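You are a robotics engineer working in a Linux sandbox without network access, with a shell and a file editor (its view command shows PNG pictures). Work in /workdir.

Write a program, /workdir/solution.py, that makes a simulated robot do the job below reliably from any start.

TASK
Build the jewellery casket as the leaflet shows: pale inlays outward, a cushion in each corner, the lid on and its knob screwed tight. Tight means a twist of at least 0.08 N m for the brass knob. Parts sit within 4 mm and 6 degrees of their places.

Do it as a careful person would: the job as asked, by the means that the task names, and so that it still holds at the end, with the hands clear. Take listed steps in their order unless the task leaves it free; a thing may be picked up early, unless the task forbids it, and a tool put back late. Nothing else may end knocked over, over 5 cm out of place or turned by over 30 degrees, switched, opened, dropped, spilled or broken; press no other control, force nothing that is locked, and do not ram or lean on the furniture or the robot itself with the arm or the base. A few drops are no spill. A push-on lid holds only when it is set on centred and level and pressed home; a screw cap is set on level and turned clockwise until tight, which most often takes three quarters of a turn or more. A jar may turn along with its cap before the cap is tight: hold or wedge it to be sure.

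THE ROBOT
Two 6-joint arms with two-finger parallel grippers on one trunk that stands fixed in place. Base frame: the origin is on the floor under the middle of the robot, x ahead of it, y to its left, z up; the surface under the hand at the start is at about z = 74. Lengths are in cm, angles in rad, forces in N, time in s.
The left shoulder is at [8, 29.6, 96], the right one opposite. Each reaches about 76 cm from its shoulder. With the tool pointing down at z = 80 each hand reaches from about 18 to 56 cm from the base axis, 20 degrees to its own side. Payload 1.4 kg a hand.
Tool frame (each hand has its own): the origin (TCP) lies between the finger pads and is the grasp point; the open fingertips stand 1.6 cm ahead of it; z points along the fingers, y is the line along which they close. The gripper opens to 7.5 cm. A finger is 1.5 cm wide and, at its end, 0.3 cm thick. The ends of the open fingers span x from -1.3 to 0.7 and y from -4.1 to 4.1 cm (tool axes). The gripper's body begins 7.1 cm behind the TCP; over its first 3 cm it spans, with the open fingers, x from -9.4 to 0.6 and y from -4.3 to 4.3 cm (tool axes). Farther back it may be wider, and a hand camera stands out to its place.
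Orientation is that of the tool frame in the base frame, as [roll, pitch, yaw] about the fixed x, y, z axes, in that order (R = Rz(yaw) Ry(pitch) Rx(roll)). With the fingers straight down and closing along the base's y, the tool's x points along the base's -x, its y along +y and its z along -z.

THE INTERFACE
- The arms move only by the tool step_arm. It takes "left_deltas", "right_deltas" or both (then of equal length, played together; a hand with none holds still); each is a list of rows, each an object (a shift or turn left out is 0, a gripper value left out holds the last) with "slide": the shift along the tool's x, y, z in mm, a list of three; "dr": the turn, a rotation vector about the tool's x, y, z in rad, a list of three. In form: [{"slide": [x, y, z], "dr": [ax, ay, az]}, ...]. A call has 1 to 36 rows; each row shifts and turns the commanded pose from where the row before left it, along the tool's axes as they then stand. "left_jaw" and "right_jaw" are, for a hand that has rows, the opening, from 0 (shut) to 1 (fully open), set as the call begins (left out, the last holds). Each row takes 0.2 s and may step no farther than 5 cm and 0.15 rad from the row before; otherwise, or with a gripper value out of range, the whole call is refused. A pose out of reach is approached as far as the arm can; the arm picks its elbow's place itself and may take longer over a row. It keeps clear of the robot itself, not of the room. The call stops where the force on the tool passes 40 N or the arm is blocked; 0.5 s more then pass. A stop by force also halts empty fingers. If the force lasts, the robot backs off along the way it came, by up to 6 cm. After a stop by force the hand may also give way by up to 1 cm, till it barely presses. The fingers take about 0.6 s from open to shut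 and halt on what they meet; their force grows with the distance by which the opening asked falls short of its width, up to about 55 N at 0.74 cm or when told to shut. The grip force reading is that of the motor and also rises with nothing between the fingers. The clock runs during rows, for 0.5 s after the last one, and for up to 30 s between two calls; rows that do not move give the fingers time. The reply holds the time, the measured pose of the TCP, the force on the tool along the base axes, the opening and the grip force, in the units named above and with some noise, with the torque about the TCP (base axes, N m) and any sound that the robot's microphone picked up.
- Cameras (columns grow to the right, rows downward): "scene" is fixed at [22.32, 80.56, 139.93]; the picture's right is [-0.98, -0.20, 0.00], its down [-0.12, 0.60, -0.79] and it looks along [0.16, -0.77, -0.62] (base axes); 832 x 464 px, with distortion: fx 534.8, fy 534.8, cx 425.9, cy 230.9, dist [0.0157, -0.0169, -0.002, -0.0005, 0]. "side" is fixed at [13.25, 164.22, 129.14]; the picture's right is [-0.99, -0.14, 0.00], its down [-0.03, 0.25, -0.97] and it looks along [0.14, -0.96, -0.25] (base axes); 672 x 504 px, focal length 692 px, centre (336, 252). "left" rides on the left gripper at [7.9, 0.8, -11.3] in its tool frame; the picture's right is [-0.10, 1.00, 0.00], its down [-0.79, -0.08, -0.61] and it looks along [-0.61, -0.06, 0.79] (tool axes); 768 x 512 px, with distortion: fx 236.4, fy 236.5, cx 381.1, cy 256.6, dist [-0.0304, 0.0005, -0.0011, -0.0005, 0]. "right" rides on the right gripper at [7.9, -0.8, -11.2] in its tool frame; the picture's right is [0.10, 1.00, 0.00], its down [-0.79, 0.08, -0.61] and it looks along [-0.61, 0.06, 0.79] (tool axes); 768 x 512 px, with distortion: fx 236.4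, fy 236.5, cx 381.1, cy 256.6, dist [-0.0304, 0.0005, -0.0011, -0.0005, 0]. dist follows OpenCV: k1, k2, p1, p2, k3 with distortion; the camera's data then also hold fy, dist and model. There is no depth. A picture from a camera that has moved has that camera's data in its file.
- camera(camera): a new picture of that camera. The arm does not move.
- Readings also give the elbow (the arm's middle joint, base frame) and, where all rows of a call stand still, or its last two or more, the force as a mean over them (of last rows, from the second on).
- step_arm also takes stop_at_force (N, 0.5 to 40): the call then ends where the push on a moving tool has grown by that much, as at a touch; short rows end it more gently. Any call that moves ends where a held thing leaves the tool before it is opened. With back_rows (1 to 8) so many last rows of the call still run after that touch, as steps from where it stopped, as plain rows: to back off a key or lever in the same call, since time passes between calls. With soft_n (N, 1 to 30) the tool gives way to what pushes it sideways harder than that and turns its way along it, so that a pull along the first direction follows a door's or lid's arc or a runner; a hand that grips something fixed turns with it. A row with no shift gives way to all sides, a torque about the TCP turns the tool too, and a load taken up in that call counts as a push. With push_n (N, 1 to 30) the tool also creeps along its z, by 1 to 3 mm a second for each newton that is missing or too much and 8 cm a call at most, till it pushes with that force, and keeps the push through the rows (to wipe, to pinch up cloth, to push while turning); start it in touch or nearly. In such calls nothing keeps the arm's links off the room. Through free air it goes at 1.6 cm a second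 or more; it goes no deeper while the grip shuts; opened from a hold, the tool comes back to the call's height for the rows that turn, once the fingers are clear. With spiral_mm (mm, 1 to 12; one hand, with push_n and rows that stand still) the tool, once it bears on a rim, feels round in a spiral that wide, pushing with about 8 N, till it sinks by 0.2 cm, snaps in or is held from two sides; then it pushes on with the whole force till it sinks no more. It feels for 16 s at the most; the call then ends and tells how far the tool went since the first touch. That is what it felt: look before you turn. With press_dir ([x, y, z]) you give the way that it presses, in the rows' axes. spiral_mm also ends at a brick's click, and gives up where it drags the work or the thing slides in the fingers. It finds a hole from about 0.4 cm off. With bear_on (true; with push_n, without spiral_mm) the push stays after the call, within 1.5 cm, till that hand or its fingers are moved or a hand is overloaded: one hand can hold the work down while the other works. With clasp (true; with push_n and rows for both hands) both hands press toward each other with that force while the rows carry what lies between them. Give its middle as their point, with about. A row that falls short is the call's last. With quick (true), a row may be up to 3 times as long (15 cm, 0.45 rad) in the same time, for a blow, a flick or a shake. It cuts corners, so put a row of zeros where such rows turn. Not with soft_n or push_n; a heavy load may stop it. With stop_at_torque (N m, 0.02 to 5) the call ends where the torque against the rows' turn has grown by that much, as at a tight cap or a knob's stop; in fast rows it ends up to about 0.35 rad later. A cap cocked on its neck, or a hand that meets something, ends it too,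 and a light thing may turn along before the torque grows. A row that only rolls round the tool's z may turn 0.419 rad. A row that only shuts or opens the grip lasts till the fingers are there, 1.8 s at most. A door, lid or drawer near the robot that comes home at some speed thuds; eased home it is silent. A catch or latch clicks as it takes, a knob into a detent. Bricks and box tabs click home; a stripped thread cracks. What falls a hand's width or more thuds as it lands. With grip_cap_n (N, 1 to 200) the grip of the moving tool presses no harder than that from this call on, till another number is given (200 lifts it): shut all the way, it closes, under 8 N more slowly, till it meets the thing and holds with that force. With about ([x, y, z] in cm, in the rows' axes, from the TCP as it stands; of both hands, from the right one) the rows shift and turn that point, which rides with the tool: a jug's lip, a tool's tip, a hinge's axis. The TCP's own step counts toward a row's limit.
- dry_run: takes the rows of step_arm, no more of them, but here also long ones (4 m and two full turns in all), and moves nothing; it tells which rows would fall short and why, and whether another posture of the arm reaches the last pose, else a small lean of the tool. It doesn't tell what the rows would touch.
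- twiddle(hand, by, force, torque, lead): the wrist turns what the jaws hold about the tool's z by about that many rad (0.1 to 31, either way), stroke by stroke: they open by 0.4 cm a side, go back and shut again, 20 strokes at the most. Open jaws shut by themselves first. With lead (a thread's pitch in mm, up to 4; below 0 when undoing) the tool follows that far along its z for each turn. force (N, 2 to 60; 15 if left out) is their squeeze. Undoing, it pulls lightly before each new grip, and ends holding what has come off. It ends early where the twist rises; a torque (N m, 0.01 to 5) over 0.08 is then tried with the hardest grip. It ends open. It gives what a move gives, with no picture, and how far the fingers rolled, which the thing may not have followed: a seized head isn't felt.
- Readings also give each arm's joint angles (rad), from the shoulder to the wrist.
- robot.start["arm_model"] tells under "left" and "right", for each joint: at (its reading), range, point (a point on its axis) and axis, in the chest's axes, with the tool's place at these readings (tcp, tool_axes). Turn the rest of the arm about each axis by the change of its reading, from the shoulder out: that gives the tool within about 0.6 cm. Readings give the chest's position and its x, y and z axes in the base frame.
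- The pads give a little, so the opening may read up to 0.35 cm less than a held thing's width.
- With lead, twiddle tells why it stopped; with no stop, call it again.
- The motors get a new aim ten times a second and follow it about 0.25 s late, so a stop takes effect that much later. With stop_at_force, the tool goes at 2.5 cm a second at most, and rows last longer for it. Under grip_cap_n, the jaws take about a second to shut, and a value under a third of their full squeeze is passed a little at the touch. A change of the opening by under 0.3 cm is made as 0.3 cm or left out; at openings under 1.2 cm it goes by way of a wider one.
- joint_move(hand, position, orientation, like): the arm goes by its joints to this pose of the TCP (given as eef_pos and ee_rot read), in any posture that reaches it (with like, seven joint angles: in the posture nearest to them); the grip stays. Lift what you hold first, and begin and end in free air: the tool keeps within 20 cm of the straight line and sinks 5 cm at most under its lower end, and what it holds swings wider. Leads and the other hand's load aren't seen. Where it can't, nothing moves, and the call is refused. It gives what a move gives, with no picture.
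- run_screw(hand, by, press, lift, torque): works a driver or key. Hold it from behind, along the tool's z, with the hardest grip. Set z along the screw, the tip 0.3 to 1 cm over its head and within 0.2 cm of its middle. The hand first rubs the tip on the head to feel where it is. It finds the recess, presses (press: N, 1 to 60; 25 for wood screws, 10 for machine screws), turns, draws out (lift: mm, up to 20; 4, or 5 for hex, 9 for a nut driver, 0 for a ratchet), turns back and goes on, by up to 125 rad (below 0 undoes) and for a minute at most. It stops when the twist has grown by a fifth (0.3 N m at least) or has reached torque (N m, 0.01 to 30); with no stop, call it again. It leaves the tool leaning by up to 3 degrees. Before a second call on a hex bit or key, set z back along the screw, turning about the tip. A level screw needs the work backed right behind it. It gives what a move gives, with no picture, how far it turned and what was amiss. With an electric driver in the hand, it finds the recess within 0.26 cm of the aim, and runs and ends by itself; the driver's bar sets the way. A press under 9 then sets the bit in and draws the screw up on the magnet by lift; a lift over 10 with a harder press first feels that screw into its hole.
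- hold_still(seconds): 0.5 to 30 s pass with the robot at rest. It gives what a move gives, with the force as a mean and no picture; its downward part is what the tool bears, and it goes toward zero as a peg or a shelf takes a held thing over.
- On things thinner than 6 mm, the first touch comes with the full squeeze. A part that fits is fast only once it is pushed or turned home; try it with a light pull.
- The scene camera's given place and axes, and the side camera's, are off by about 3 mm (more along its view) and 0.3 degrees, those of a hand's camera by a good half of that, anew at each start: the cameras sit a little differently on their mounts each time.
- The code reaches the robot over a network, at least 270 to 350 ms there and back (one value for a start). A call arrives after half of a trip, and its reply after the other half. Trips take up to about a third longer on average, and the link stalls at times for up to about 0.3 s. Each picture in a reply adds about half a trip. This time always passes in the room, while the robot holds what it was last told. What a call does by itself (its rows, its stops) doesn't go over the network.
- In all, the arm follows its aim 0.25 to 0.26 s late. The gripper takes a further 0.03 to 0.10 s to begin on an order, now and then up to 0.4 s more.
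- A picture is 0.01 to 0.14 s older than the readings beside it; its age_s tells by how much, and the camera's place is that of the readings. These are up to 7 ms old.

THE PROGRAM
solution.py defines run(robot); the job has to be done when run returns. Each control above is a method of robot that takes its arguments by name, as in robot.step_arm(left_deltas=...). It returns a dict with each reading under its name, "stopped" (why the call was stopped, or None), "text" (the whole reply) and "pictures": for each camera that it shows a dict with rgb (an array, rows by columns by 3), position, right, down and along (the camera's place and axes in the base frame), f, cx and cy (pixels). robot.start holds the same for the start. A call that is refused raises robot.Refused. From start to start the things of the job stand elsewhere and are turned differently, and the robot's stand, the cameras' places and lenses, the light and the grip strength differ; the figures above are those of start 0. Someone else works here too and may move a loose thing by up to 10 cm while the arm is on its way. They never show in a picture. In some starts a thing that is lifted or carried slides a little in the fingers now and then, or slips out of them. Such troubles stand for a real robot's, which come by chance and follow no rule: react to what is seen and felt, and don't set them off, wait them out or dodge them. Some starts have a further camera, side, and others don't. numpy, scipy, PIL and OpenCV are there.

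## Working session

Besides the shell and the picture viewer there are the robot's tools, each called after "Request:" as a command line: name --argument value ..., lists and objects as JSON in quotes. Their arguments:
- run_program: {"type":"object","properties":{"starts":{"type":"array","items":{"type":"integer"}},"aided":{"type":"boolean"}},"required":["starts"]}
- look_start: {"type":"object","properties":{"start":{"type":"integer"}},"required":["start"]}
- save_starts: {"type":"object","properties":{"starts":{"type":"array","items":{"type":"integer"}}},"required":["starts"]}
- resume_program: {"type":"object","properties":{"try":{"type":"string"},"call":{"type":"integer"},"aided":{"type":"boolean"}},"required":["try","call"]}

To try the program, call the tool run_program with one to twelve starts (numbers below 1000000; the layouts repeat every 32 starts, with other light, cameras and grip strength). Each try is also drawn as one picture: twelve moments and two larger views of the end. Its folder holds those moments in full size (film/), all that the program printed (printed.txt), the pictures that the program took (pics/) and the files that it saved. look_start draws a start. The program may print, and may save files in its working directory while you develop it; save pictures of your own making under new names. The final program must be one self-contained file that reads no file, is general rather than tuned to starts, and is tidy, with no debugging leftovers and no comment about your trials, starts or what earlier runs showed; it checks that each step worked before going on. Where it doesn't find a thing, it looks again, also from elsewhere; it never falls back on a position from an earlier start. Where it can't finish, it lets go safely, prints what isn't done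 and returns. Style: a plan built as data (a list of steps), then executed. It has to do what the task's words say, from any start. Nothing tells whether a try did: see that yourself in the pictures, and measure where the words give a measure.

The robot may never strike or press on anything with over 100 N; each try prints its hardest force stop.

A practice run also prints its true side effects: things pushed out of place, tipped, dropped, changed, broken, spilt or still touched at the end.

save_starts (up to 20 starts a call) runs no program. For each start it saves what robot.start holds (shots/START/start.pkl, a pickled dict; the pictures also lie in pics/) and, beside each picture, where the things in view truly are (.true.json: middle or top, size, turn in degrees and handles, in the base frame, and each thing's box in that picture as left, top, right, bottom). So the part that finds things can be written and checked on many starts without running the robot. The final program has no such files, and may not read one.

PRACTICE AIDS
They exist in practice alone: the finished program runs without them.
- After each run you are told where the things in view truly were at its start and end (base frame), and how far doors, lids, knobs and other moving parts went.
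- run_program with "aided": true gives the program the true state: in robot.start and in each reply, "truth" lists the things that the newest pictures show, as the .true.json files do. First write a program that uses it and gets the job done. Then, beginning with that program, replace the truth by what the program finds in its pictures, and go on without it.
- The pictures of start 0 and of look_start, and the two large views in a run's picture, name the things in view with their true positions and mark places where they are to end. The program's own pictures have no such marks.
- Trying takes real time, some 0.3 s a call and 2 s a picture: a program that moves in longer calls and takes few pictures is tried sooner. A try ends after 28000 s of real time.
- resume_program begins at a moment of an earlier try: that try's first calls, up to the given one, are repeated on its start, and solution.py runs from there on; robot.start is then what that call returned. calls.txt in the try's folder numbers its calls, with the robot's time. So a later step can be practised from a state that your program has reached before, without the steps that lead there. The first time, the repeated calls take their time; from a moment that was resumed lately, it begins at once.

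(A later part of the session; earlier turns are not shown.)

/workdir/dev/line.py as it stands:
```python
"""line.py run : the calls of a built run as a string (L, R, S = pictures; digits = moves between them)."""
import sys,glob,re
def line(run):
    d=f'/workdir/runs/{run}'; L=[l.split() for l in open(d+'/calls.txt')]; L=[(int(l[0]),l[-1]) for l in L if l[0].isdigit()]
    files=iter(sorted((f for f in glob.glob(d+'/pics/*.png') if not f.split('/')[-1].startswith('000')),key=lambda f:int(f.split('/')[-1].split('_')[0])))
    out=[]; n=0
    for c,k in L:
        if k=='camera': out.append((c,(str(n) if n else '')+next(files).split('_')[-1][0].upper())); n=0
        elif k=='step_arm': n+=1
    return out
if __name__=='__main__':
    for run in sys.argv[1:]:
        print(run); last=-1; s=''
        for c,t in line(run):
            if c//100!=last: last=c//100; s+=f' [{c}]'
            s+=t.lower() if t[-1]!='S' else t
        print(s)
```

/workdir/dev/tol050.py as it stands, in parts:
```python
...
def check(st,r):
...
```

Request:
run_program --starts '[8001,8004,8007,8008,8009,8011,8012,8015,8017,8019,8026,8031]'

```text
start 8001: the program ran to its end; ended at 2274 s after 1367 calls; force stops 0; side effects: none; picture: runs/051_start8001/film.png
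truly, at the start (base frame, cm): corner post middle [36.8, -2.2, 78.2], turned -112.0 degrees; corner post middle [43.9, 2.9, 78.2], turned 85.0 degrees; corner post middle [33.8, 5.3, 77.1], turned 161.0 degrees; corner post middle [36.7, -35.6, 78.2], turned -97.0 degrees; long side panel middle [63.4, 14.5, 77.6], turned -90.0 degrees; long side panel middle [59.1, 14.5, 77.6], turned -90.0 degrees; short end panel middle [54.8, 14.5, 77.6], turned -90.0 degrees; short end panel middle [50.5, 14.5, 77.6], turned -90.0 degrees; long divider middle [46.2, 14.5, 76.8], turned -90.0 degrees; cross divider middle [41.9, 14.5, 76.8], turned -90.0 degrees; cross divider middle [37.6, 14.5, 76.8], turned -90.0 degrees; red velvet cushion middle [46.2, -36.5, 76.5], turned -164.0 degrees; red velvet cushion middle [32.5, -12.9, 76.0], turned 152.0 degrees; red velvet cushion middle [43.3, -44.8, 76.5], turned 92.0 degrees; red velvet cushion middle [36.7, -42.2, 76.5], turned -38.0 degrees; casket lid middle [58.7, -35.0, 77.5], turned -90.0 degrees
truly, at the end (base frame, cm): corner post middle [47.5, -17.1, 78.6], turned 178.0 degrees; corner post middle [59.4, -1.6, 78.6], turned -2.0 degrees; corner post middle [48.2, -1.1, 78.6], turned 88.0 degrees; corner post middle [58.7, -17.6, 78.6], turned -93.0 degrees; long side panel middle [47.8, -9.1, 79.2], turned -92.0 degrees; long side panel middle [59.1, -9.6, 79.2], turned 87.0 degrees; short end panel middle [53.9, -1.4, 79.2], turned 177.0 degrees; short end panel middle [53.1, -17.4, 79.2], turned -3.0 degrees; long divider middle [53.4, -9.4, 78.4], turned -93.0 degrees; cross divider middle [53.3, -11.9, 78.4], turned -3.0 degrees; cross divider middle [53.6, -6.8, 78.4], turned -3.0 degrees; red velvet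 cushion middle [56.1, -4.5, 78.1], turned 177.0 degrees; red velvet cushion middle [50.5, -14.5, 78.1], turned 178.0 degrees; red velvet cushion middle [50.2, -3.9, 78.9], turned 80.0 degrees; red velvet cushion middle [56.0, -14.6, 78.1], turned 2.0 degrees; casket lid middle [53.3, -9.5, 82.1], turned -92.0 degrees
Setback in "fit long panel": the long panel does not go in.

start 8004: the program ran to its end; ended at 1933 s after 1110 calls; force stops 0; side effects: none; picture: runs/051_start8004/film.png
truly, at the start (base frame, cm): corner post middle [66.7, 18.1, 78.2], turned -38.0 degrees; corner post middle [37.6, 31.8, 77.1], turned -123.0 degrees; corner post middle [47.8, 10.4, 78.2], turned 33.0 degrees; corner post middle [51.7, -20.7, 78.2], turned -145.0 degrees; long side panel middle [68.4, 29.5, 77.6], turned -90.0 degrees; long side panel middle [64.1, 29.5, 77.6], turned -90.0 degrees; short end panel middle [59.8, 29.5, 77.6], turned -90.0 degrees; short end panel middle [55.5, 29.5, 77.6], turned -90.0 degrees; long divider middle [51.2, 29.5, 76.8], turned -90.0 degrees; cross divider middle [46.9, 29.5, 76.8], turned -90.0 degrees; cross divider middle [42.6, 29.5, 76.8], turned -90.0 degrees; red velvet cushion middle [43.0, -19.7, 76.5], turned -53.0 degrees; red velvet cushion middle [47.4, -26.6, 76.5], turned -180.0 degrees; red velvet cushion middle [51.3, -9.3, 76.5], turned 73.0 degrees; red velvet cushion middle [40.0, -29.2, 76.5], turned 106.0 degrees; casket lid middle [63.7, -20.0, 77.5], turned -90.0 degrees
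truly, at the end (base frame, cm): corner post middle [64.1, -2.2, 78.6], turned -89.0 degrees; corner post middle [52.5, 13.6, 78.6], turned 91.0 degrees; corner post middle [63.8, 13.8, 78.6], turned 1.0 degrees; corner post middle [52.8, -2.4, 78.6], turned -179.0 degrees; long side panel middle [64.0, 5.8, 79.2], turned 91.0 degrees; long side panel middle [52.6, 5.7, 79.2], turned -89.0 degrees; short end panel middle [58.4, -2.3, 79.2], turned 1.0 degrees; short end panel middle [58.1, 13.8, 79.2], turned -179.0 degrees; long divider middle [58.3, 5.7, 78.4], turned -89.0 degrees; cross divider middle [58.3, 3.1, 78.4], turned 1.0 degrees; cross divider middle [58.3, 8.3, 78.4], turned 1.0 degrees; red velvet cushion middle [60.6, 11.0, 78.1], turned -179.0 degrees; red velvet cushion middle [55.4, 0.6, 78.1], turned -87.0 degrees; red velvet cushion middle [61.2, 0.4, 78.1], turned 90.0 degrees; casket lid middle [58.3, 5.7, 82.1], turned -91.0 degrees; brass knob middle [58.3, 5.7, 83.8], turned -93.0 degrees

start 8007: the program ran to its end; ended at 1845 s after 1091 calls; force stops 0; side effects: none; picture: runs/051_start8007/film.png
truly, at the start (base frame, cm): corner post middle [34.2, 2.6, 76.0], turned -112.0 degrees; corner post middle [22.5, -3.4, 77.1], turned 103.0 degrees; corner post middle [26.5, 10.6, 78.2], turned 89.0 degrees; corner post middle [52.2, -2.9, 78.2], turned 36.0 degrees; long side panel middle [53.4, 34.5, 77.6], turned -90.0 degrees; long side panel middle [49.1, 34.5, 77.6], turned -90.0 degrees; short end panel middle [44.8, 34.5, 77.6], turned -90.0 degrees; short end panel middle [40.5, 34.5, 77.6], turned -90.0 degrees; long divider middle [36.2, 34.5, 76.8], turned -90.0 degrees; cross divider middle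 [31.9, 34.5, 76.8], turned -90.0 degrees; cross divider middle [27.6, 34.5, 76.8], turned -90.0 degrees; red velvet cushion middle [32.2, -12.0, 76.5], turned -7.0 degrees; red velvet cushion middle [28.6, -28.9, 76.0], turned 36.0 degrees; red velvet cushion middle [24.9, -9.6, 76.5], turned -178.0 degrees; red velvet cushion middle [36.3, -19.2, 76.5], turned -4.0 degrees; casket lid middle [48.7, -15.0, 77.5], turned -90.0 degrees
truly, at the end (base frame, cm): corner post middle [50.6, 2.0, 78.6], turned -90.0 degrees; corner post middle [39.3, 18.1, 78.6], turned 90.0 degrees; corner post middle [39.3, 2.0, 78.6], turned 180.0 degrees; corner post middle [50.6, 18.0, 78.6], turned 0.0 degrees; long side panel middle [50.6, 10.0, 79.2], turned 90.0 degrees; long side panel middle [39.3, 10.1, 79.2], turned -90.0 degrees; short end panel middle [44.9, 2.0, 79.2], turned 0.0 degrees; short end panel middle [45.0, 18.0, 79.2], turned 180.0 degrees; long divider middle [44.9, 10.0, 78.4], turned -90.0 degrees; cross divider middle [45.0, 7.4, 78.4], turned 0.0 degrees; cross divider middle [45.0, 12.7, 78.4], turned 0.0 degrees; red velvet cushion middle [47.4, 15.4, 78.1], turned -90.0 degrees; red velvet cushion middle [47.7, 4.8, 78.1], turned 0.0 degrees; red velvet cushion middle [42.2, 4.6, 78.1], turned 88.0 degrees; casket lid middle [44.9, 10.0, 82.1], turned -92.0 degrees; brass knob middle [44.9, 10.0, 83.8], turned 169.0 degrees

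start 8008: the program ran to its end; ended at 1934 s after 1112 calls; force stops 0; side effects: none; picture: runs/051_start8008/film.png
truly, at the start (base frame, cm): corner post middle [39.7, 2.8, 78.2], turned -115.0 degrees; corner post middle [26.8, 15.9, 77.1], turned 99.0 degrees; corner post middle [36.4, -22.7, 78.2], turned -34.0 degrees; corner post middle [28.8, 11.0, 77.1], turned 8.0 degrees; long side panel middle [58.4, 19.5, 77.6], turned -90.0 degrees; long side panel middle [54.1, 19.5, 77.6], turned -90.0 degrees; short end panel middle [49.8, 19.5, 77.6], turned -90.0 degrees; short end panel middle [45.5, 19.5, 77.6], turned -90.0 degrees; long divider middle [41.2, 19.5, 76.8], turned -90.0 degrees; cross divider middle [36.9, 19.5, 76.8], turned -90.0 degrees; cross divider middle [32.6, 19.5, 76.8], turned -90.0 degrees; red velvet cushion middle [29.9, -11.7, 76.5], turned -10.0 degrees; red velvet cushion middle [41.2, -39.7, 76.5], turned -3.0 degrees; red velvet cushion middle [28.1, -24.0, 76.1], turned 3.0 degrees; red velvet cushion middle [30.8, -39.9, 76.5], turned 95.0 degrees; casket lid middle [53.7, -30.0, 77.5], turned -90.0 degrees
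truly, at the end (base frame, cm): corner post middle [54.2, 3.7, 78.6], turned 0.0 degrees; corner post middle [42.8, -12.3, 78.6], turned -180.0 degrees; corner post middle [54.1, -12.3, 78.6], turned -91.0 degrees; corner post middle [42.8, 3.8, 78.6], turned 89.0 degrees; long side panel middle [42.8, -4.2, 79.2], turned -90.0 degrees; long side panel middle [54.2, -4.3, 79.2], turned 90.0 degrees; short end panel middle [48.5, 3.7, 79.2], turned 179.0 degrees; short end panel middle [48.4, -12.3, 79.2], turned 0.0 degrees; long divider middle [48.5, -4.3, 78.4], turned -90.0 degrees; cross divider middle [48.5, -6.8, 78.4], turned -1.0 degrees; cross divider middle [48.5, -1.6, 78.4], turned -1.0 degrees; red velvet cushion middle [45.7, 0.8, 78.1], turned -1.0 degrees; red velvet cushion middle [50.9, -9.7, 78.1], turned 90.0 degrees; red velvet cushion middle [51.0, 0.9, 78.1], turned 3.0 degrees; red velvet cushion middle [45.7, -9.7, 78.1], turned 179.0 degrees; casket lid middle [48.5, -4.3, 82.1], turned -92.0 degrees

start 8009: the program ran to its end; ended at 2667 s after 1512 calls; force stops 0; side effects: jc knob on the floor; picture: runs/051_start8009/film.png
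truly, at the start (base frame, cm): corner post middle [59.3, 9.4, 76.1], turned -179.0 degrees; corner post middle [55.4, 1.2, 78.2], turned -24.0 degrees; corner post middle [27.2, 27.7, 78.2], turned -162.0 degrees; corner post middle [39.4, -24.3, 78.2], turned 31.0 degrees; long side panel middle [53.4, 19.5, 77.6], turned -90.0 degrees; long side panel middle [49.1, 19.5, 77.6], turned -90.0 degrees; short end panel middle [44.8, 19.5, 77.6], turned -90.0 degrees; short end panel middle [40.5, 19.5, 77.6], turned -90.0 degrees; long divider middle [36.2, 19.5, 76.8], turned -90.0 degrees; cross divider middle [31.9, 19.5, 76.8], turned -90.0 degrees; cross divider middle [27.6, 19.5, 76.8], turned -90.0 degrees; red velvet cushion middle [22.5, -13.2, 76.0], turned 9.0 degrees; red velvet cushion middle [27.1, -21.7, 76.5], turned -178.0 degrees; red velvet cushion middle [27.6, -30.4, 76.5], turned -23.0 degrees; red velvet cushion middle [31.2, -41.5, 76.5], turned -113.0 degrees; casket lid middle [48.7, -30.0, 77.5], turned -90.0 degrees
truly, at the end (base frame, cm): corner post middle [39.4, -13.0, 78.6], turned 180.0 degrees; corner post middle [50.6, 3.0, 78.6], turned 0.0 degrees; corner post middle [39.4, 3.0, 78.6], turned 90.0 degrees; corner post middle [50.6, -13.0, 78.6], turned -90.0 degrees; long side panel middle [50.6, -5.0, 79.2], turned 90.0 degrees; long side panel middle [39.4, -5.0, 79.2], turned -90.0 degrees; short end panel middle [45.0, 3.0, 79.2], turned 180.0 degrees; short end panel middle [44.9, -13.0, 79.2], turned 0.0 degrees; long divider middle [45.0, -5.0, 78.4], turned -90.0 degrees; cross divider middle [45.0, -2.4, 78.4], turned 0.0 degrees; cross divider middle [45.0, -7.6, 78.4], turned 0.0 degrees; red velvet cushion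 middle [42.2, 0.3, 78.1], turned -87.0 degrees; red velvet cushion middle [47.6, -10.3, 78.1], turned -91.0 degrees; red velvet cushion middle [42.2, -10.4, 78.1], turned 90.0 degrees; red velvet cushion middle [47.5, 0.4, 78.1], turned 180.0 degrees; casket lid middle [44.9, -5.1, 82.1], turned -90.0 degrees
Setback in "secure post": the post is not where it was seen.
Setback in "fit knob": the right arm was stopped: stopped in row 9 (right hand): the held thing left the tool; the commanded pose is now the measured one.
Setback in "fit knob": the knob has slipped from the fingers.
Setback in "fit knob": no knob is found that a hand can bring to its place.
Setback in "fit knob": no knob is found that a hand can bring to its place.
Setback in "fit knob": no knob is found that a hand can bring to its place.
Setback in "fit knob": no knob is found that a hand can bring to its place.
Stopped, since no knob is found that a hand can bring to its place. Not done: fit knob, tighten knob, fit lid with knob, push_back mat

start 8011: the program ran to its end; ended at 2180 s after 1236 calls; force stops 0; side effects: none; picture: runs/051_start8011/film.png
truly, at the start (base frame, cm): corner post middle [55.7, 32.9, 78.2], turned 66.0 degrees; corner post middle [62.1, -12.4, 78.2], turned 172.0 degrees; corner post middle [45.1, -7.8, 78.2], turned -41.0 degrees; corner post middle [40.2, -32.8, 78.2], turned 73.0 degrees; long side panel middle [63.4, 24.5, 77.6], turned -90.0 degrees; long side panel middle [59.1, 24.5, 77.6], turned -90.0 degrees; short end panel middle [54.8, 24.5, 77.6], turned -90.0 degrees; short end panel middle [50.5, 24.5, 77.6], turned -90.0 degrees; long divider middle [46.2, 24.5, 76.8], turned -90.0 degrees; cross divider middle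 [41.9, 24.5, 76.8], turned -90.0 degrees; cross divider middle [37.6, 24.5, 76.8], turned -90.0 degrees; red velvet cushion middle [34.7, -5.0, 76.5], turned 88.0 degrees; red velvet cushion middle [47.8, -39.3, 75.9], turned -75.0 degrees; red velvet cushion middle [37.1, -27.1, 76.5], turned -69.0 degrees; red velvet cushion middle [41.1, -39.0, 76.0], turned -171.0 degrees; casket lid middle [58.7, -25.0, 77.5], turned -90.0 degrees
truly, at the end (base frame, cm): corner post middle [58.6, 8.3, 78.6], turned -1.0 degrees; corner post middle [47.3, 8.6, 78.6], turned 88.0 degrees; corner post middle [58.2, -7.7, 78.6], turned -92.0 degrees; corner post middle [46.9, -7.4, 78.6], turned 179.0 degrees; long side panel middle [47.1, 0.6, 79.2], turned -91.0 degrees; long side panel middle [58.4, 0.3, 79.2], turned 89.0 degrees; short end panel middle [52.6, -7.6, 79.2], turned -2.0 degrees; short end panel middle [53.0, 8.5, 79.2], turned 178.0 degrees; long divider middle [52.8, 0.5, 78.4], turned -91.0 degrees; cross divider middle [52.7, -2.1, 78.4], turned -2.0 degrees; cross divider middle [52.9, 3.1, 78.4], turned -2.0 degrees; red velvet cushion middle [55.5, 5.5, 78.1], turned 0.0 degrees; red velvet cushion middle [50.6, 6.0, 78.1], turned -91.0 degrees; red velvet cushion middle [49.8, -4.8, 78.1], turned -2.0 degrees; red velvet cushion middle [55.2, -5.0, 78.1], turned -92.0 degrees; casket lid middle [52.8, 0.5, 82.1], turned -93.0 degrees
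Setback in "clear mat": the cushion is not where it was seen.

start 8012: the program ran to its end; ended at 2060 s after 1186 calls; force stops 0; side effects: none; picture: runs/051_start8012/film.png
truly, at the start (base frame, cm): corner post middle [26.7, -3.9, 77.1], turned 30.0 degrees; corner post middle [26.1, 2.3, 77.1], turned 82.0 degrees; corner post middle [38.7, -15.2, 78.2], turned -117.0 degrees; corner post middle [27.9, -26.2, 77.1], turned -168.0 degrees; long side panel middle [58.4, 19.5, 77.6], turned -90.0 degrees; long side panel middle [54.1, 19.5, 77.6], turned -90.0 degrees; short end panel middle [49.8, 19.5, 77.6], turned -90.0 degrees; short end panel middle [45.5, 19.5, 77.6], turned -90.0 degrees; long divider middle [41.2, 19.5, 76.8], turned -90.0 degrees; cross divider middle [36.9, 19.5, 76.8], turned -90.0 degrees; cross divider middle [32.6, 19.5, 76.8], turned -90.0 degrees; red velvet cushion middle [42.4, -41.4, 76.5], turned 177.0 degrees; red velvet cushion middle [35.7, -41.6, 76.5], turned -70.0 degrees; red velvet cushion middle [28.2, -18.4, 76.1], turned 1.0 degrees; red velvet cushion middle [28.0, -35.9, 76.1], turned 125.0 degrees; casket lid middle [53.7, -30.0, 77.5], turned -90.0 degrees
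truly, at the end (base frame, cm): corner post middle [42.8, 3.8, 78.6], turned 88.0 degrees; corner post middle [54.2, 3.6, 78.6], turned -1.0 degrees; corner post middle [53.8, -12.4, 78.6], turned -92.0 degrees; corner post middle [42.5, -12.2, 78.6], turned 179.0 degrees; long side panel middle [42.7, -4.1, 79.2], turned -92.0 degrees; long side panel middle [54.0, -4.5, 79.2], turned 88.0 degrees; short end panel middle [48.4, 3.7, 79.2], turned 178.0 degrees; short end panel middle [48.0, -12.3, 79.2], turned -2.0 degrees; long divider middle [48.2, -4.3, 78.4], turned -91.0 degrees; cross divider middle [48.2, -6.9, 78.4], turned -2.0 degrees; cross divider middle [48.3, -1.7, 78.4], turned -2.0 degrees; red velvet cushion middle [45.6, 0.8, 78.1], turned 178.0 degrees; red velvet cushion middle [50.7, -9.8, 78.1], turned -2.0 degrees; red velvet cushion middle [50.8, 1.0, 78.1], turned -87.0 degrees; red velvet cushion middle [45.3, -9.6, 78.1], turned 179.0 degrees; casket lid middle [48.4, -4.3, 82.1], turned -94.0 degrees

start 8015: the program ran to its end; ended at 2195 s after 1317 calls; force stops 0; side effects: none; picture: runs/051_start8015/film.png
truly, at the start (base frame, cm): corner post middle [27.1, -23.1, 77.1], turned 62.0 degrees; corner post middle [31.0, 29.2, 78.2], turned -6.0 degrees; corner post middle [37.6, 3.0, 78.2], turned -90.0 degrees; corner post middle [60.7, -9.2, 78.2], turned 117.0 degrees; long side panel middle [58.4, 19.5, 77.6], turned -90.0 degrees; long side panel middle [54.1, 19.5, 77.6], turned -90.0 degrees; short end panel middle [49.8, 19.5, 77.6], turned -90.0 degrees; short end panel middle [45.5, 19.5, 77.6], turned -90.0 degrees; long divider middle [41.2, 19.5, 76.8], turned -90.0 degrees; cross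 divider middle [36.9, 19.5, 76.8], turned -90.0 degrees; cross divider middle [32.6, 19.5, 76.8], turned -90.0 degrees; red velvet cushion middle [28.7, 1.4, 76.3], turned 105.0 degrees; red velvet cushion middle [37.3, -38.7, 76.5], turned -35.0 degrees; red velvet cushion middle [28.5, -15.2, 76.2], turned -110.0 degrees; red velvet cushion middle [30.4, -28.9, 76.5], turned -54.0 degrees; casket lid middle [53.7, -30.0, 77.5], turned -90.0 degrees
truly, at the end (base frame, cm): corner post middle [53.8, -12.7, 78.6], turned -92.0 degrees; corner post middle [42.9, 3.7, 78.6], turned 88.0 degrees; corner post middle [54.3, 3.3, 78.6], turned -2.0 degrees; corner post middle [42.4, -12.3, 78.6], turned 179.0 degrees; long side panel middle [42.7, -4.3, 79.2], turned -92.0 degrees; long side panel middle [54.0, -4.7, 79.2], turned 88.0 degrees; short end panel middle [48.7, 3.5, 79.2], turned 178.0 degrees; short end panel middle [48.0, -12.5, 79.2], turned -2.0 degrees; long divider middle [48.3, -4.5, 78.4], turned -92.0 degrees; cross divider middle [48.2, -7.1, 78.4], turned -2.0 degrees; cross divider middle [48.4, -1.9, 78.4], turned -2.0 degrees; red velvet cushion middle [51.0, 0.9, 78.1], turned 87.0 degrees; red velvet cushion middle [50.9, -10.0, 78.1], turned -4.0 degrees; red velvet cushion middle [45.4, -9.8, 78.1], turned -2.0 degrees; casket lid middle [48.3, -4.5, 82.1], turned -94.0 degrees; brass knob middle [48.3, -4.5, 83.8], turned 9.0 degrees
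Setback in "secure post": the post is not where it was seen.

start 8017: the program ran to its end; ended at 2008 s after 1156 calls; force stops 0; side effects: none; picture: runs/051_start8017/film.png
truly, at the start (base frame, cm): corner post middle [26.3, -22.3, 77.1], turned -53.0 degrees; corner post middle [46.8, 7.8, 78.2], turned -166.0 degrees; corner post middle [30.0, 7.2, 78.2], turned -119.0 degrees; corner post middle [27.0, 3.3, 77.1], turned -58.0 degrees; long side panel middle [58.4, 19.5, 77.6], turned -90.0 degrees; long side panel middle [54.1, 19.5, 77.6], turned -90.0 degrees; short end panel middle [49.8, 19.5, 77.6], turned -90.0 degrees; short end panel middle [45.5, 19.5, 77.6], turned -90.0 degrees; long divider middle [41.2, 19.5, 76.8], turned -90.0 degrees; cross divider middle [36.9, 19.5, 76.8], turned -90.0 degrees; cross divider middle [32.6, 19.5, 76.8], turned -90.0 degrees; red velvet cushion middle [39.9, -32.9, 76.5], turned 26.0 degrees; red velvet cushion middle [40.6, -19.1, 76.5], turned -132.0 degrees; red velvet cushion middle [30.3, -12.9, 76.5], turned -91.0 degrees; red velvet cushion middle [32.9, -44.1, 76.0], turned 143.0 degrees; casket lid middle [53.7, -30.0, 77.5], turned -90.0 degrees
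truly, at the end (base frame, cm): corner post middle [42.6, -12.1, 78.6], turned 179.0 degrees; corner post middle [42.8, 3.9, 78.6], turned 89.0 degrees; corner post middle [54.0, 3.8, 78.6], turned -1.0 degrees; corner post middle [53.8, -12.2, 78.6], turned -91.0 degrees; long side panel middle [42.7, -4.0, 79.2], turned -91.0 degrees; long side panel middle [53.9, -4.2, 79.2], turned 89.0 degrees; short end panel middle [48.5, 3.9, 79.2], turned 179.0 degrees; short end panel middle [48.1, -12.2, 79.2], turned -1.0 degrees; long divider middle [48.3, -4.1, 78.4], turned -91.0 degrees; cross divider middle [48.3, -6.7, 78.4], turned -1.0 degrees; cross divider middle [48.3, -1.5, 78.4], turned -1.0 degrees; red velvet cushion middle [50.7, -9.6, 78.1], turned 90.0 degrees; red velvet cushion middle [45.7, 1.0, 78.1], turned -179.0 degrees; red velvet cushion middle [45.5, -9.6, 78.1], turned 0.0 degrees; red velvet cushion middle [51.1, 1.1, 78.1], turned -91.0 degrees; casket lid middle [48.3, -4.2, 82.1], turned -92.0 degrees

start 8019: the program ran to its end; ended at 2785 s after 1506 calls; force stops 0; side effects: none; picture: runs/051_start8019/film.png
truly, at the start (base frame, cm): corner post middle [44.8, -5.5, 78.2], turned 70.0 degrees; corner post middle [38.3, 22.8, 78.2], turned -175.0 degrees; corner post middle [31.7, -9.6, 77.1], turned 57.0 degrees; corner post middle [66.0, -16.4, 78.2], turned -172.0 degrees; long side panel middle [63.4, 14.5, 77.6], turned -90.0 degrees; long side panel middle [59.1, 14.5, 77.6], turned -90.0 degrees; short end panel middle [54.8, 14.5, 77.6], turned -90.0 degrees; short end panel middle [50.5, 14.5, 77.6], turned -90.0 degrees; long divider middle [46.2, 14.5, 76.8], turned -90.0 degrees;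 cross divider middle [41.9, 14.5, 76.8], turned -90.0 degrees; cross divider middle [37.6, 14.5, 76.8], turned -90.0 degrees; red velvet cushion middle [43.1, -30.5, 76.5], turned 149.0 degrees; red velvet cushion middle [32.3, -45.5, 75.9], turned -88.0 degrees; red velvet cushion middle [35.0, -33.1, 76.5], turned 41.0 degrees; red velvet cushion middle [43.2, -46.0, 76.5], turned 45.0 degrees; casket lid middle [58.7, -35.0, 77.5], turned -90.0 degrees
truly, at the end (base frame, cm): corner post middle [59.3, -1.2, 78.6], turned -1.0 degrees; corner post middle [47.9, -0.9, 78.6], turned 89.0 degrees; corner post middle [47.6, -17.0, 78.6], turned 179.0 degrees; corner post middle [58.9, -17.2, 78.6], turned -92.0 degrees; long side panel middle [47.8, -8.9, 79.2], turned -91.0 degrees; long side panel middle [59.1, -9.2, 79.2], turned 89.0 degrees; short end panel middle [53.7, -1.0, 79.2], turned 179.0 degrees; short end panel middle [53.2, -17.1, 79.2], turned -1.0 degrees; long divider middle [53.4, -9.1, 78.4], turned -92.0 degrees; cross divider middle [53.3, -11.7, 78.4], turned -2.0 degrees; cross divider middle [53.5, -6.5, 78.4], turned -1.0 degrees; red velvet cushion middle [50.9, -3.6, 78.1], turned 88.0 degrees; red velvet cushion middle [55.9, -14.5, 78.1], turned 0.0 degrees; red velvet cushion middle [56.1, -3.9, 78.1], turned -90.0 degrees; red velvet cushion middle [50.5, -14.2, 78.1], turned 90.0 degrees; casket lid middle [53.4, -9.1, 82.1], turned -93.0 degrees
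Setback in "tighten knob": the right arm was stopped: stopped in row 31 (right hand): the held thing left the tool; the commanded pose is now the measured one.

start 8026: the program ran to its end; ended at 1892 s after 1079 calls; force stops 0; side effects: none; picture: runs/051_start8026/film.png
truly, at the start (base frame, cm): corner post middle [25.6, 6.7, 78.2], turned 39.0 degrees; corner post middle [24.5, 16.6, 78.2], turned -55.0 degrees; corner post middle [39.3, 20.0, 78.2], turned 176.0 degrees; corner post middle [40.6, -33.1, 77.1], turned -20.0 degrees; long side panel middle [53.4, 29.5, 77.6], turned -90.0 degrees; long side panel middle [49.1, 29.5, 77.6], turned -90.0 degrees; short end panel middle [44.8, 29.5, 77.6], turned -90.0 degrees; short end panel middle [40.5, 29.5, 77.6], turned -90.0 degrees; long divider middle [36.2, 29.5, 76.8], turned -90.0 degrees; cross divider middle [31.9, 29.5, 76.8], turned -90.0 degrees; cross divider middle [27.6, 29.5, 76.8], turned -90.0 degrees; red velvet cushion middle [36.3, -16.0, 76.5], turned -90.0 degrees; red velvet cushion middle [36.3, -24.5, 76.5], turned -90.0 degrees; red velvet cushion middle [27.5, -33.0, 76.2], turned 119.0 degrees; red velvet cushion middle [29.5, -17.9, 76.5], turned -148.0 degrees; casket lid middle [48.7, -20.0, 77.5], turned -90.0 degrees
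truly, at the end (base frame, cm): corner post middle [39.4, 13.1, 78.6], turned 89.0 degrees; corner post middle [50.7, 13.0, 78.6], turned 0.0 degrees; corner post middle [39.3, -2.9, 78.6], turned 179.0 degrees; corner post middle [50.6, -3.0, 78.6], turned -90.0 degrees; long side panel middle [50.7, 4.9, 79.2], turned 89.0 degrees; long side panel middle [39.3, 5.1, 79.2], turned -91.0 degrees; short end panel middle [44.9, -3.0, 79.2], turned -1.0 degrees; short end panel middle [45.1, 13.0, 79.2], turned 179.0 degrees; long divider middle [45.0, 5.0, 78.4], turned -91.0 degrees; cross divider middle [45.0, 7.6, 78.4], turned 0.0 degrees; cross divider middle [45.0, 2.4, 78.4], turned 0.0 degrees; red velvet cushion middle [47.4, -0.3, 78.1], turned 1.0 degrees; red velvet cushion middle [42.1, -0.4, 78.1], turned 0.0 degrees; red velvet cushion middle [47.7, 10.4, 78.1], turned -179.0 degrees; casket lid middle [45.0, 5.0, 82.1], turned -93.0 degrees; brass knob middle [45.0, 5.0, 83.8], turned -148.0 degrees

start 8031: the program ran to its end; ended at 2012 s after 1155 calls; force stops 0; side effects: none; picture: runs/051_start8031/film.png
truly, at the start (base frame, cm): corner post middle [60.5, -9.7, 78.2], turned 83.0 degrees; corner post middle [37.8, -7.7, 78.2], turned -168.0 degrees; corner post middle [52.2, -12.8, 78.2], turned 72.0 degrees; corner post middle [26.3, 9.6, 77.1], turned 173.0 degrees; long side panel middle [58.4, 24.5, 77.6], turned -90.0 degrees; long side panel middle [54.1, 24.5, 77.6], turned -90.0 degrees; short end panel middle [49.8, 24.5, 77.6], turned -90.0 degrees; short end panel middle [45.5, 24.5, 77.6], turned -90.0 degrees; long divider middle [41.2, 24.5, 76.8], turned -90.0 degrees; cross divider middle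 [36.9, 24.5, 76.8], turned -90.0 degrees; cross divider middle [32.6, 24.5, 76.8], turned -90.0 degrees; red velvet cushion middle [28.1, -0.3, 76.1], turned 29.0 degrees; red velvet cushion middle [42.6, -15.0, 76.5], turned 174.0 degrees; red velvet cushion middle [40.8, -38.4, 76.1], turned -7.0 degrees; red velvet cushion middle [47.0, -38.6, 76.0], turned -4.0 degrees; casket lid middle [53.7, -25.0, 77.5], turned -90.0 degrees
truly, at the end (base frame, cm): corner post middle [43.1, 8.0, 78.6], turned 88.0 degrees; corner post middle [54.1, -8.3, 78.6], turned -92.0 degrees; corner post middle [42.8, -8.0, 78.6], turned 180.0 degrees; corner post middle [54.5, 7.7, 78.6], turned -1.0 degrees; long side panel middle [42.9, 0.0, 79.2], turned -91.0 degrees; long side panel middle [54.3, -0.3, 79.2], turned 89.0 degrees; short end panel middle [48.7, 7.9, 79.2], turned 178.0 degrees; short end panel middle [48.4, -8.2, 79.2], turned -2.0 degrees; long divider middle [48.6, -0.1, 78.4], turned -91.0 degrees; cross divider middle [48.5, -2.7, 78.4], turned -1.0 degrees; cross divider middle [48.6, 2.5, 78.4], turned -1.0 degrees; red velvet cushion middle [46.1, 5.0, 78.1], turned -1.0 degrees; red velvet cushion middle [51.3, 4.9, 78.1], turned 89.0 degrees; red velvet cushion middle [45.6, -5.5, 78.1], turned 86.0 degrees; red velvet cushion middle [51.4, -5.4, 78.1], turned 88.0 degrees; casket lid middle [48.6, -0.2, 82.1], turned -94.0 degrees
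Setback in "secure post": the post is not where it was seen.
```

```bash
cd /workdir
cat > dev/tol051.py <<'E'
from tol050 import check
R={
8001:dict(p=[(47.5,-17.1,178),(59.4,-1.6,-2),(48.2,-1.1,88),(58.7,-17.6,-93)],L=[(47.8,-9.1,-92),(59.1,-9.6,87)],s=[(53.9,-1.4,177),(53.1,-17.4,-3)],d=[(53.4,-9.4,-93)],x=[(53.3,-11.9,-3),(53.6,-6.8,-3)],c=[(56.1,-4.5,177),(50.5,-14.5,178),(50.2,-3.9,80),(56,-14.6,2)],l=[(53.3,-9.5,-92)]),
8004:dict(p=[(64.1,-2.2,-89),(52.5,13.6,91),(63.8,13.8,1),(52.8,-2.4,-179)],L=[(64,5.8,91),(52.6,5.7,-89)],s=[(58.4,-2.3,1),(58.1,13.8,-179)],d=[(58.3,5.7,-89)],x=[(58.3,3.1,1),(58.3,8.3,1)],c=[(60.6,11,-179),(55.4,.6,-87),(61.2,.4,90)],l=[(58.3,5.7,-91)]),
8007:dict(p=[(50.6,2,-90),(39.3,18.1,90),(39.3,2,180),(50.6,18,0)],L=[(50.6,10,90),(39.3,10.1,-90)],s=[(44.9,2,0),(45,18,180)],d=[(44.9,10,-90)],x=[(45,7.4,0),(45,12.7,0)],c=[(47.4,15.4,-90),(47.7,4.8,0),(42.2,4.6,88)],l=[(44.9,10,-92)]),
8008:dict(p=[(54.2,3.7,0),(42.8,-12.3,-180),(54.1,-12.3,-91),(42.8,3.8,89)],L=[(42.8,-4.2,-90),(54.2,-4.3,90)],s=[(48.5,3.7,179),(48.4,-12.3,0)],d=[(48.5,-4.3,-90)],x=[(48.5,-6.8,-1),(48.5,-1.6,-1)],c=[(45.7,.8,-1),(50.9,-9.7,90),(51,.9,3),(45.7,-9.7,179)],l=[(48.5,-4.3,-92)]),
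8009:dict(p=[(39.4,-13,180),(50.6,3,0),(39.4,3,90),(50.6,-13,-90)],L=[(50.6,-5,90),(39.4,-5,-90)],s=[(45,3,180),(44.9,-13,0)],d=[(45,-5,-90)],x=[(45,-2.4,0),(45,-7.6,0)],c=[(42.2,.3,-87),(47.6,-10.3,-91),(42.2,-10.4,90),(47.5,.4,180)],l=[(44.9,-5.1,-90)]),
8011:dict(p=[(58.6,8.3,-1),(47.3,8.6,88),(58.2,-7.7,-92),(46.9,-7.4,179)],L=[(47.1,.6,-91),(58.4,.3,89)],s=[(52.6,-7.6,-2),(53,8.5,178)],d=[(52.8,.5,-91)],x=[(52.7,-2.1,-2),(52.9,3.1,-2)],c=[(55.5,5.5,0),(50.6,6,-91),(49.8,-4.8,-2),(55.2,-5,-92)],l=[(52.8,.5,-93)]),
8012:dict(p=[(42.8,3.8,88),(54.2,3.6,-1),(53.8,-12.4,-92),(42.5,-12.2,179)],L=[(42.7,-4.1,-92),(54,-4.5,88)],s=[(48.4,3.7,178),(48,-12.3,-2)],d=[(48.2,-4.3,-91)],x=[(48.2,-6.9,-2),(48.3,-1.7,-2)],c=[(45.6,.8,178),(50.7,-9.8,-2),(50.8,1,-87),(45.3,-9.6,179)],l=[(48.4,-4.3,-94)]),
8015:dict(p=[(53.8,-12.7,-92),(42.9,3.7,88),(54.3,3.3,-2),(42.4,-12.3,179)],L=[(42.7,-4.3,-92),(54,-4.7,88)],s=[(48.7,3.5,178),(48,-12.5,-2)],d=[(48.3,-4.5,-92)],x=[(48.2,-7.1,-2),(48.4,-1.9,-2)],c=[(51,.9,87),(50.9,-10,-4),(45.4,-9.8,-2)],l=[(48.3,-4.5,-94)]),
8017:dict(p=[(42.6,-12.1,179),(42.8,3.9,89),(54,3.8,-1),(53.8,-12.2,-91)],L=[(42.7,-4,-91),(53.9,-4.2,89)],s=[(48.5,3.9,179),(48.1,-12.2,-1)],d=[(48.3,-4.1,-91)],x=[(48.3,-6.7,-1),(48.3,-1.5,-1)],c=[(50.7,-9.6,90),(45.7,1,-179),(45.5,-9.6,0),(51.1,1.1,-91)],l=[(48.3,-4.2,-92)]),
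8019:dict(p=[(59.3,-1.2,-1),(47.9,-.9,89),(47.6,-17,179),(58.9,-17.2,-92)],L=[(47.8,-8.9,-91),(59.1,-9.2,89)],s=[(53.7,-1,179),(53.2,-17.1,-1)],d=[(53.4,-9.1,-92)],x=[(53.3,-11.7,-2),(53.5,-6.5,-1)],c=[(50.9,-3.6,88),(55.9,-14.5,0),(56.1,-3.9,-90),(50.5,-14.2,90)],l=[(53.4,-9.1,-93)]),
8026:dict(p=[(39.4,13.1,89),(50.7,13,0),(39.3,-2.9,179),(50.6,-3,-90)],L=[(50.7,4.9,89),(39.3,5.1,-91)],s=[(44.9,-3,-1),(45.1,13,179)],d=[(45,5,-91)],x=[(45,7.6,0),(45,2.4,0)],c=[(47.4,-.3,1),(42.1,-.4,0),(47.7,10.4,-179)],l=[(45,5,-93)]),
8031:dict(p=[(43.1,8,88),(54.1,-8.3,-92),(42.8,-8,180),(54.5,7.7,-1)],L=[(42.9,0,-91),(54.3,-.3,89)],s=[(48.7,7.9,178),(48.4,-8.2,-2)],d=[(48.6,-.1,-91)],x=[(48.5,-2.7,-1),(48.6,2.5,-1)],c=[(46.1,5,-1),(51.3,4.9,89),(45.6,-5.5,86),(51.4,-5.4,88)],l=[(48.6,-.2,-94)]),
}
if __name__=='__main__':
    for st,r in R.items(): check(st,r)
E
cd dev && python tol051.py; cd ..; python dev/line.py 051_start8001 051_start8009 051_start8019
```

```text
8001 yaw -2.6 p:0.4mm/0.6 L:0.7mm/0.6 s:0.8mm/0.4 d:0.7mm/0.4 x:0.7mm/0.4 c:7.9mm/7.4 l:2.1mm/0.6
8004 yaw  1.0 p:0.8mm/0.0 L:1.2mm/0.0 s:0.9mm/0.0 d:0.3mm/0.0 x:0.6mm/0.0 c:3.2mm/2.0 l:0.3mm/2.0
8007 yaw -0.2 p:1.0mm/0.2 L:0.8mm/0.2 s:0.3mm/0.2 d:0.6mm/0.2 x:0.9mm/0.2 c:3.3mm/1.8 l:0.6mm/1.8
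8008 yaw -0.3 p:1.2mm/0.7 L:1.3mm/0.3 s:0.4mm/0.7 d:0.4mm/0.3 x:0.8mm/0.7 c:3.3mm/3.3 l:0.4mm/1.7
8009 yaw -0.1 p:0.2mm/0.1 L:0.1mm/0.1 s:0.8mm/0.1 d:0.1mm/0.1 x:0.2mm/0.1 c:2.8mm/3.1 l:1.3mm/0.1
8011 yaw -1.5 p:0.7mm/0.5 L:0.6mm/0.5 s:0.7mm/0.5 d:0.6mm/0.5 x:0.9mm/0.5 c:5.0mm/1.5 l:0.6mm/1.5
8012 yaw -1.3 p:1.2mm/0.7 L:1.2mm/0.7 s:1.2mm/0.7 d:1.0mm/0.3 x:0.6mm/0.7 c:3.7mm/4.3 l:1.0mm/2.7
8015 yaw -2.0 p:1.4mm/1.0 L:0.5mm/0.0 s:0.7mm/0.0 d:0.5mm/0.0 x:0.6mm/0.0 c:3.8mm/2.0 l:0.5mm/2.0
8017 yaw -0.9 p:0.5mm/0.1 L:0.5mm/0.1 s:1.0mm/0.1 d:0.4mm/0.1 x:0.5mm/0.1 c:3.2mm/1.9 l:0.6mm/1.1
8019 yaw -1.4 p:1.4mm/0.6 L:0.6mm/0.4 s:0.9mm/0.4 d:0.5mm/0.6 x:0.8mm/0.6 c:2.0mm/1.4 l:0.5mm/1.6
8026 yaw -0.5 p:0.8mm/0.5 L:1.2mm/0.5 s:0.4mm/0.5 d:0.3mm/0.5 x:0.4mm/0.5 c:2.9mm/1.5 l:0.3mm/2.5
8031 yaw -1.3 p:1.2mm/1.3 L:1.0mm/0.3 s:1.0mm/0.7 d:0.5mm/0.3 x:0.8mm/0.3 c:2.5mm/2.7 l:0.5mm/2.7
051_start8001
 [1]S2S1r1r1r1r2l1l1l1l3r1r1r3rS1rS1rS7r2r3rS1r1r3r1r1r3rS1rS [101]1rS8r1r3rS1r1r3r1r1r3rS1rS1rS2r2r3rS1r1r3r1r1r3rS1rS1rS [205]17r4r5r18r2r3rS1r1r3r1r1r3rS1rS6rS2l1l [314]22S1l1l1l2l1l1l3lS1lS1lS3l4l9l5l3lS1l1l3l1l2l3lS [401]1lS1lS17l12l2l2l2lS9l2l3lS1lS6l1l2lS2l1l4lS [505]10lS2l1l4l3lS1lS1lS3l4l3lS1l1l3l1l1l3lS1lS1lS2l5l3lS1l1l3l [600]1l2l3lS1lS1lS5l5l3lS1l1l3l1l1l3lS1lS1lS3l4l3lS1l1l3l1l2l [701]3lS1lS1lS3l5l3lS1l1l3l1l1l3lS1lS1lS2l5l3lS1l1l4r1r2r3rS [800]2rS1rS6r1r3r1r2r3rS1rS1rS8r1r3r1r1r3rS1rS1rS8r1r [900]3r1r1r3rS1rS1rS10r1r2r2l1l1l2l21l1l1l [1007]21l2r1r21r1r2r1r3r3rS1rS1rS5r2r3rS3l1l4l [1101]3lS1lS1lS10l4l2r1r5r5r5r5r5r5r5r5r [1207]5r5r5r5r5r5r5r5r6r5r5r5r2rS [1301]2r1r4r3rS1rS1rS7r1r3rS2l1l20S
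051_start8009
 [1]S2S1r1r1r1r2l1l1l1l1S1r1r1r1r2l1l1l1l2l1l2S1r1r1r1r2l1l1l1l [103]2l2S1r1r1r1r2l1l1l1l2l2S1r1r1r1r2l1l1l1l2l1l1l3lS1lS1lS [200]8l2l3lS1l1l2S1r1r1r1r2l1l1l1l2l1l2l3lS2lS7lS5r1r2r3rS [300]1rS6rS2r1r1r3rS1rS1rS11r5r7r1r3rS1r1r3r1r2r3rS1rS1rS [404]7r2r3rS1r1r4l1l1l3lS1lS1lS3l5l2l3lS1l1l2l1l2l2l1l3l3lS1lS [500]1lS8l12l14l4l3lS1l1l3l1l1l3lS1lS1lS4l10l4l [603]3lS1l1l3l1l1l3lS1lS1lS5l7l5l3lS1l1l3l1l1l3lS1lS1lS8l [714]18l5l3lS1l1l3l1l2l3lS1lS1lS10l5l5l3lS1l1l3l1l [802]2l3lS1lS1lS8l2lS8l11l4l2l2lS1l3l2l4l3lS1l1l3l1l1l [904]3lS1lS1lS11l5l3lS1l1l4r1r2r3rS1rS1rS8r1r3r1r2r [1002]3rS1rS14rS2r1r2r3rS1rS6rS3l1l1l3lS1lS1lS9l1l [1101]4r1r2r3rS1rS1rS13r1r3r1r2r3rS1rS1rS7r1r2r1r2l1l1l [1209]9l1l4r1r4r3rS1rS1rS3r2r3rS2r1r2r7S1r1r1r1r2l1l [1300]1l1l1S1r1r1r1r2l1l1l1l2S1r1r1r1r2l1l1l1l1S1r1r1r1r2l1l1l1l2S1r [1401]1r1r1r2l1l1l1l1S1r1r1r1r2l1l1l1l2S1r1r1r1r2l1l1l1l1S1r1r1r1r [1500]2l1l1l1l
051_start8019
 [1]S2S1r1r1r1r2l1l1l1l3r1r2r3rS1rS6rS2r1r1r3rS1rS1rS2r2r3rS [101]1r1r3r1r2r3rS1rS1rS3r2r3rS1r1r3r1r1r3rS1rS1rS8r4r2r3rS1r1r [205]4l1l1l3lS1lS1lS4l2l3lS1l1l4r1r3r3rS1rS6rS2r1r1r3rS1rS [315]17rS2l1l22S1l1l2l2l1l2l3lS1lS1lS4l5l3l [400]S1l1l3l1l1l3lS1lS1lS4l5l3lS1l1l3l1l1l3lS1lS1lS3l4l3lS1l1l3l1l [502]2l3lS1lS1lS7l4l3lS1l1l3l1l1l3lS1lS1lS6l4l3lS1l1l3l1l1l [603]3lS1lS1lS2l3l2l2l2l2l2l2l3l3lS1l1l3l1l2l3lS1lS1lS2l3l2l2l2l2l2l [702]2l3l3lS1l1l3l1l4l3lS1lS1lS10l1l4r1r1r3rS1rS1rS [802]13r1r3r1r2r3rS1rS1rS15r1r3r1r1r3rS1rS1rS21r [901]1r3l1l2r1r2r1r3r3rS1rS1rS14r1r3rS3l1l1l3lS1lS1lS6l [1003]4l2r1r5r5r5r5r5r5r5r5r5r5r [1100]5r5r5r5r5r5r5r5r5r5r5r5r5r [1207]5r5r5r5r5r5r5r5r5r5r1r5r5r [1307]5r5r5r5r5r5r5r5r5r5r5r5r [1406]5r5r5r5r5r5r5r5r5r2rS2l1l [1506]22S
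```

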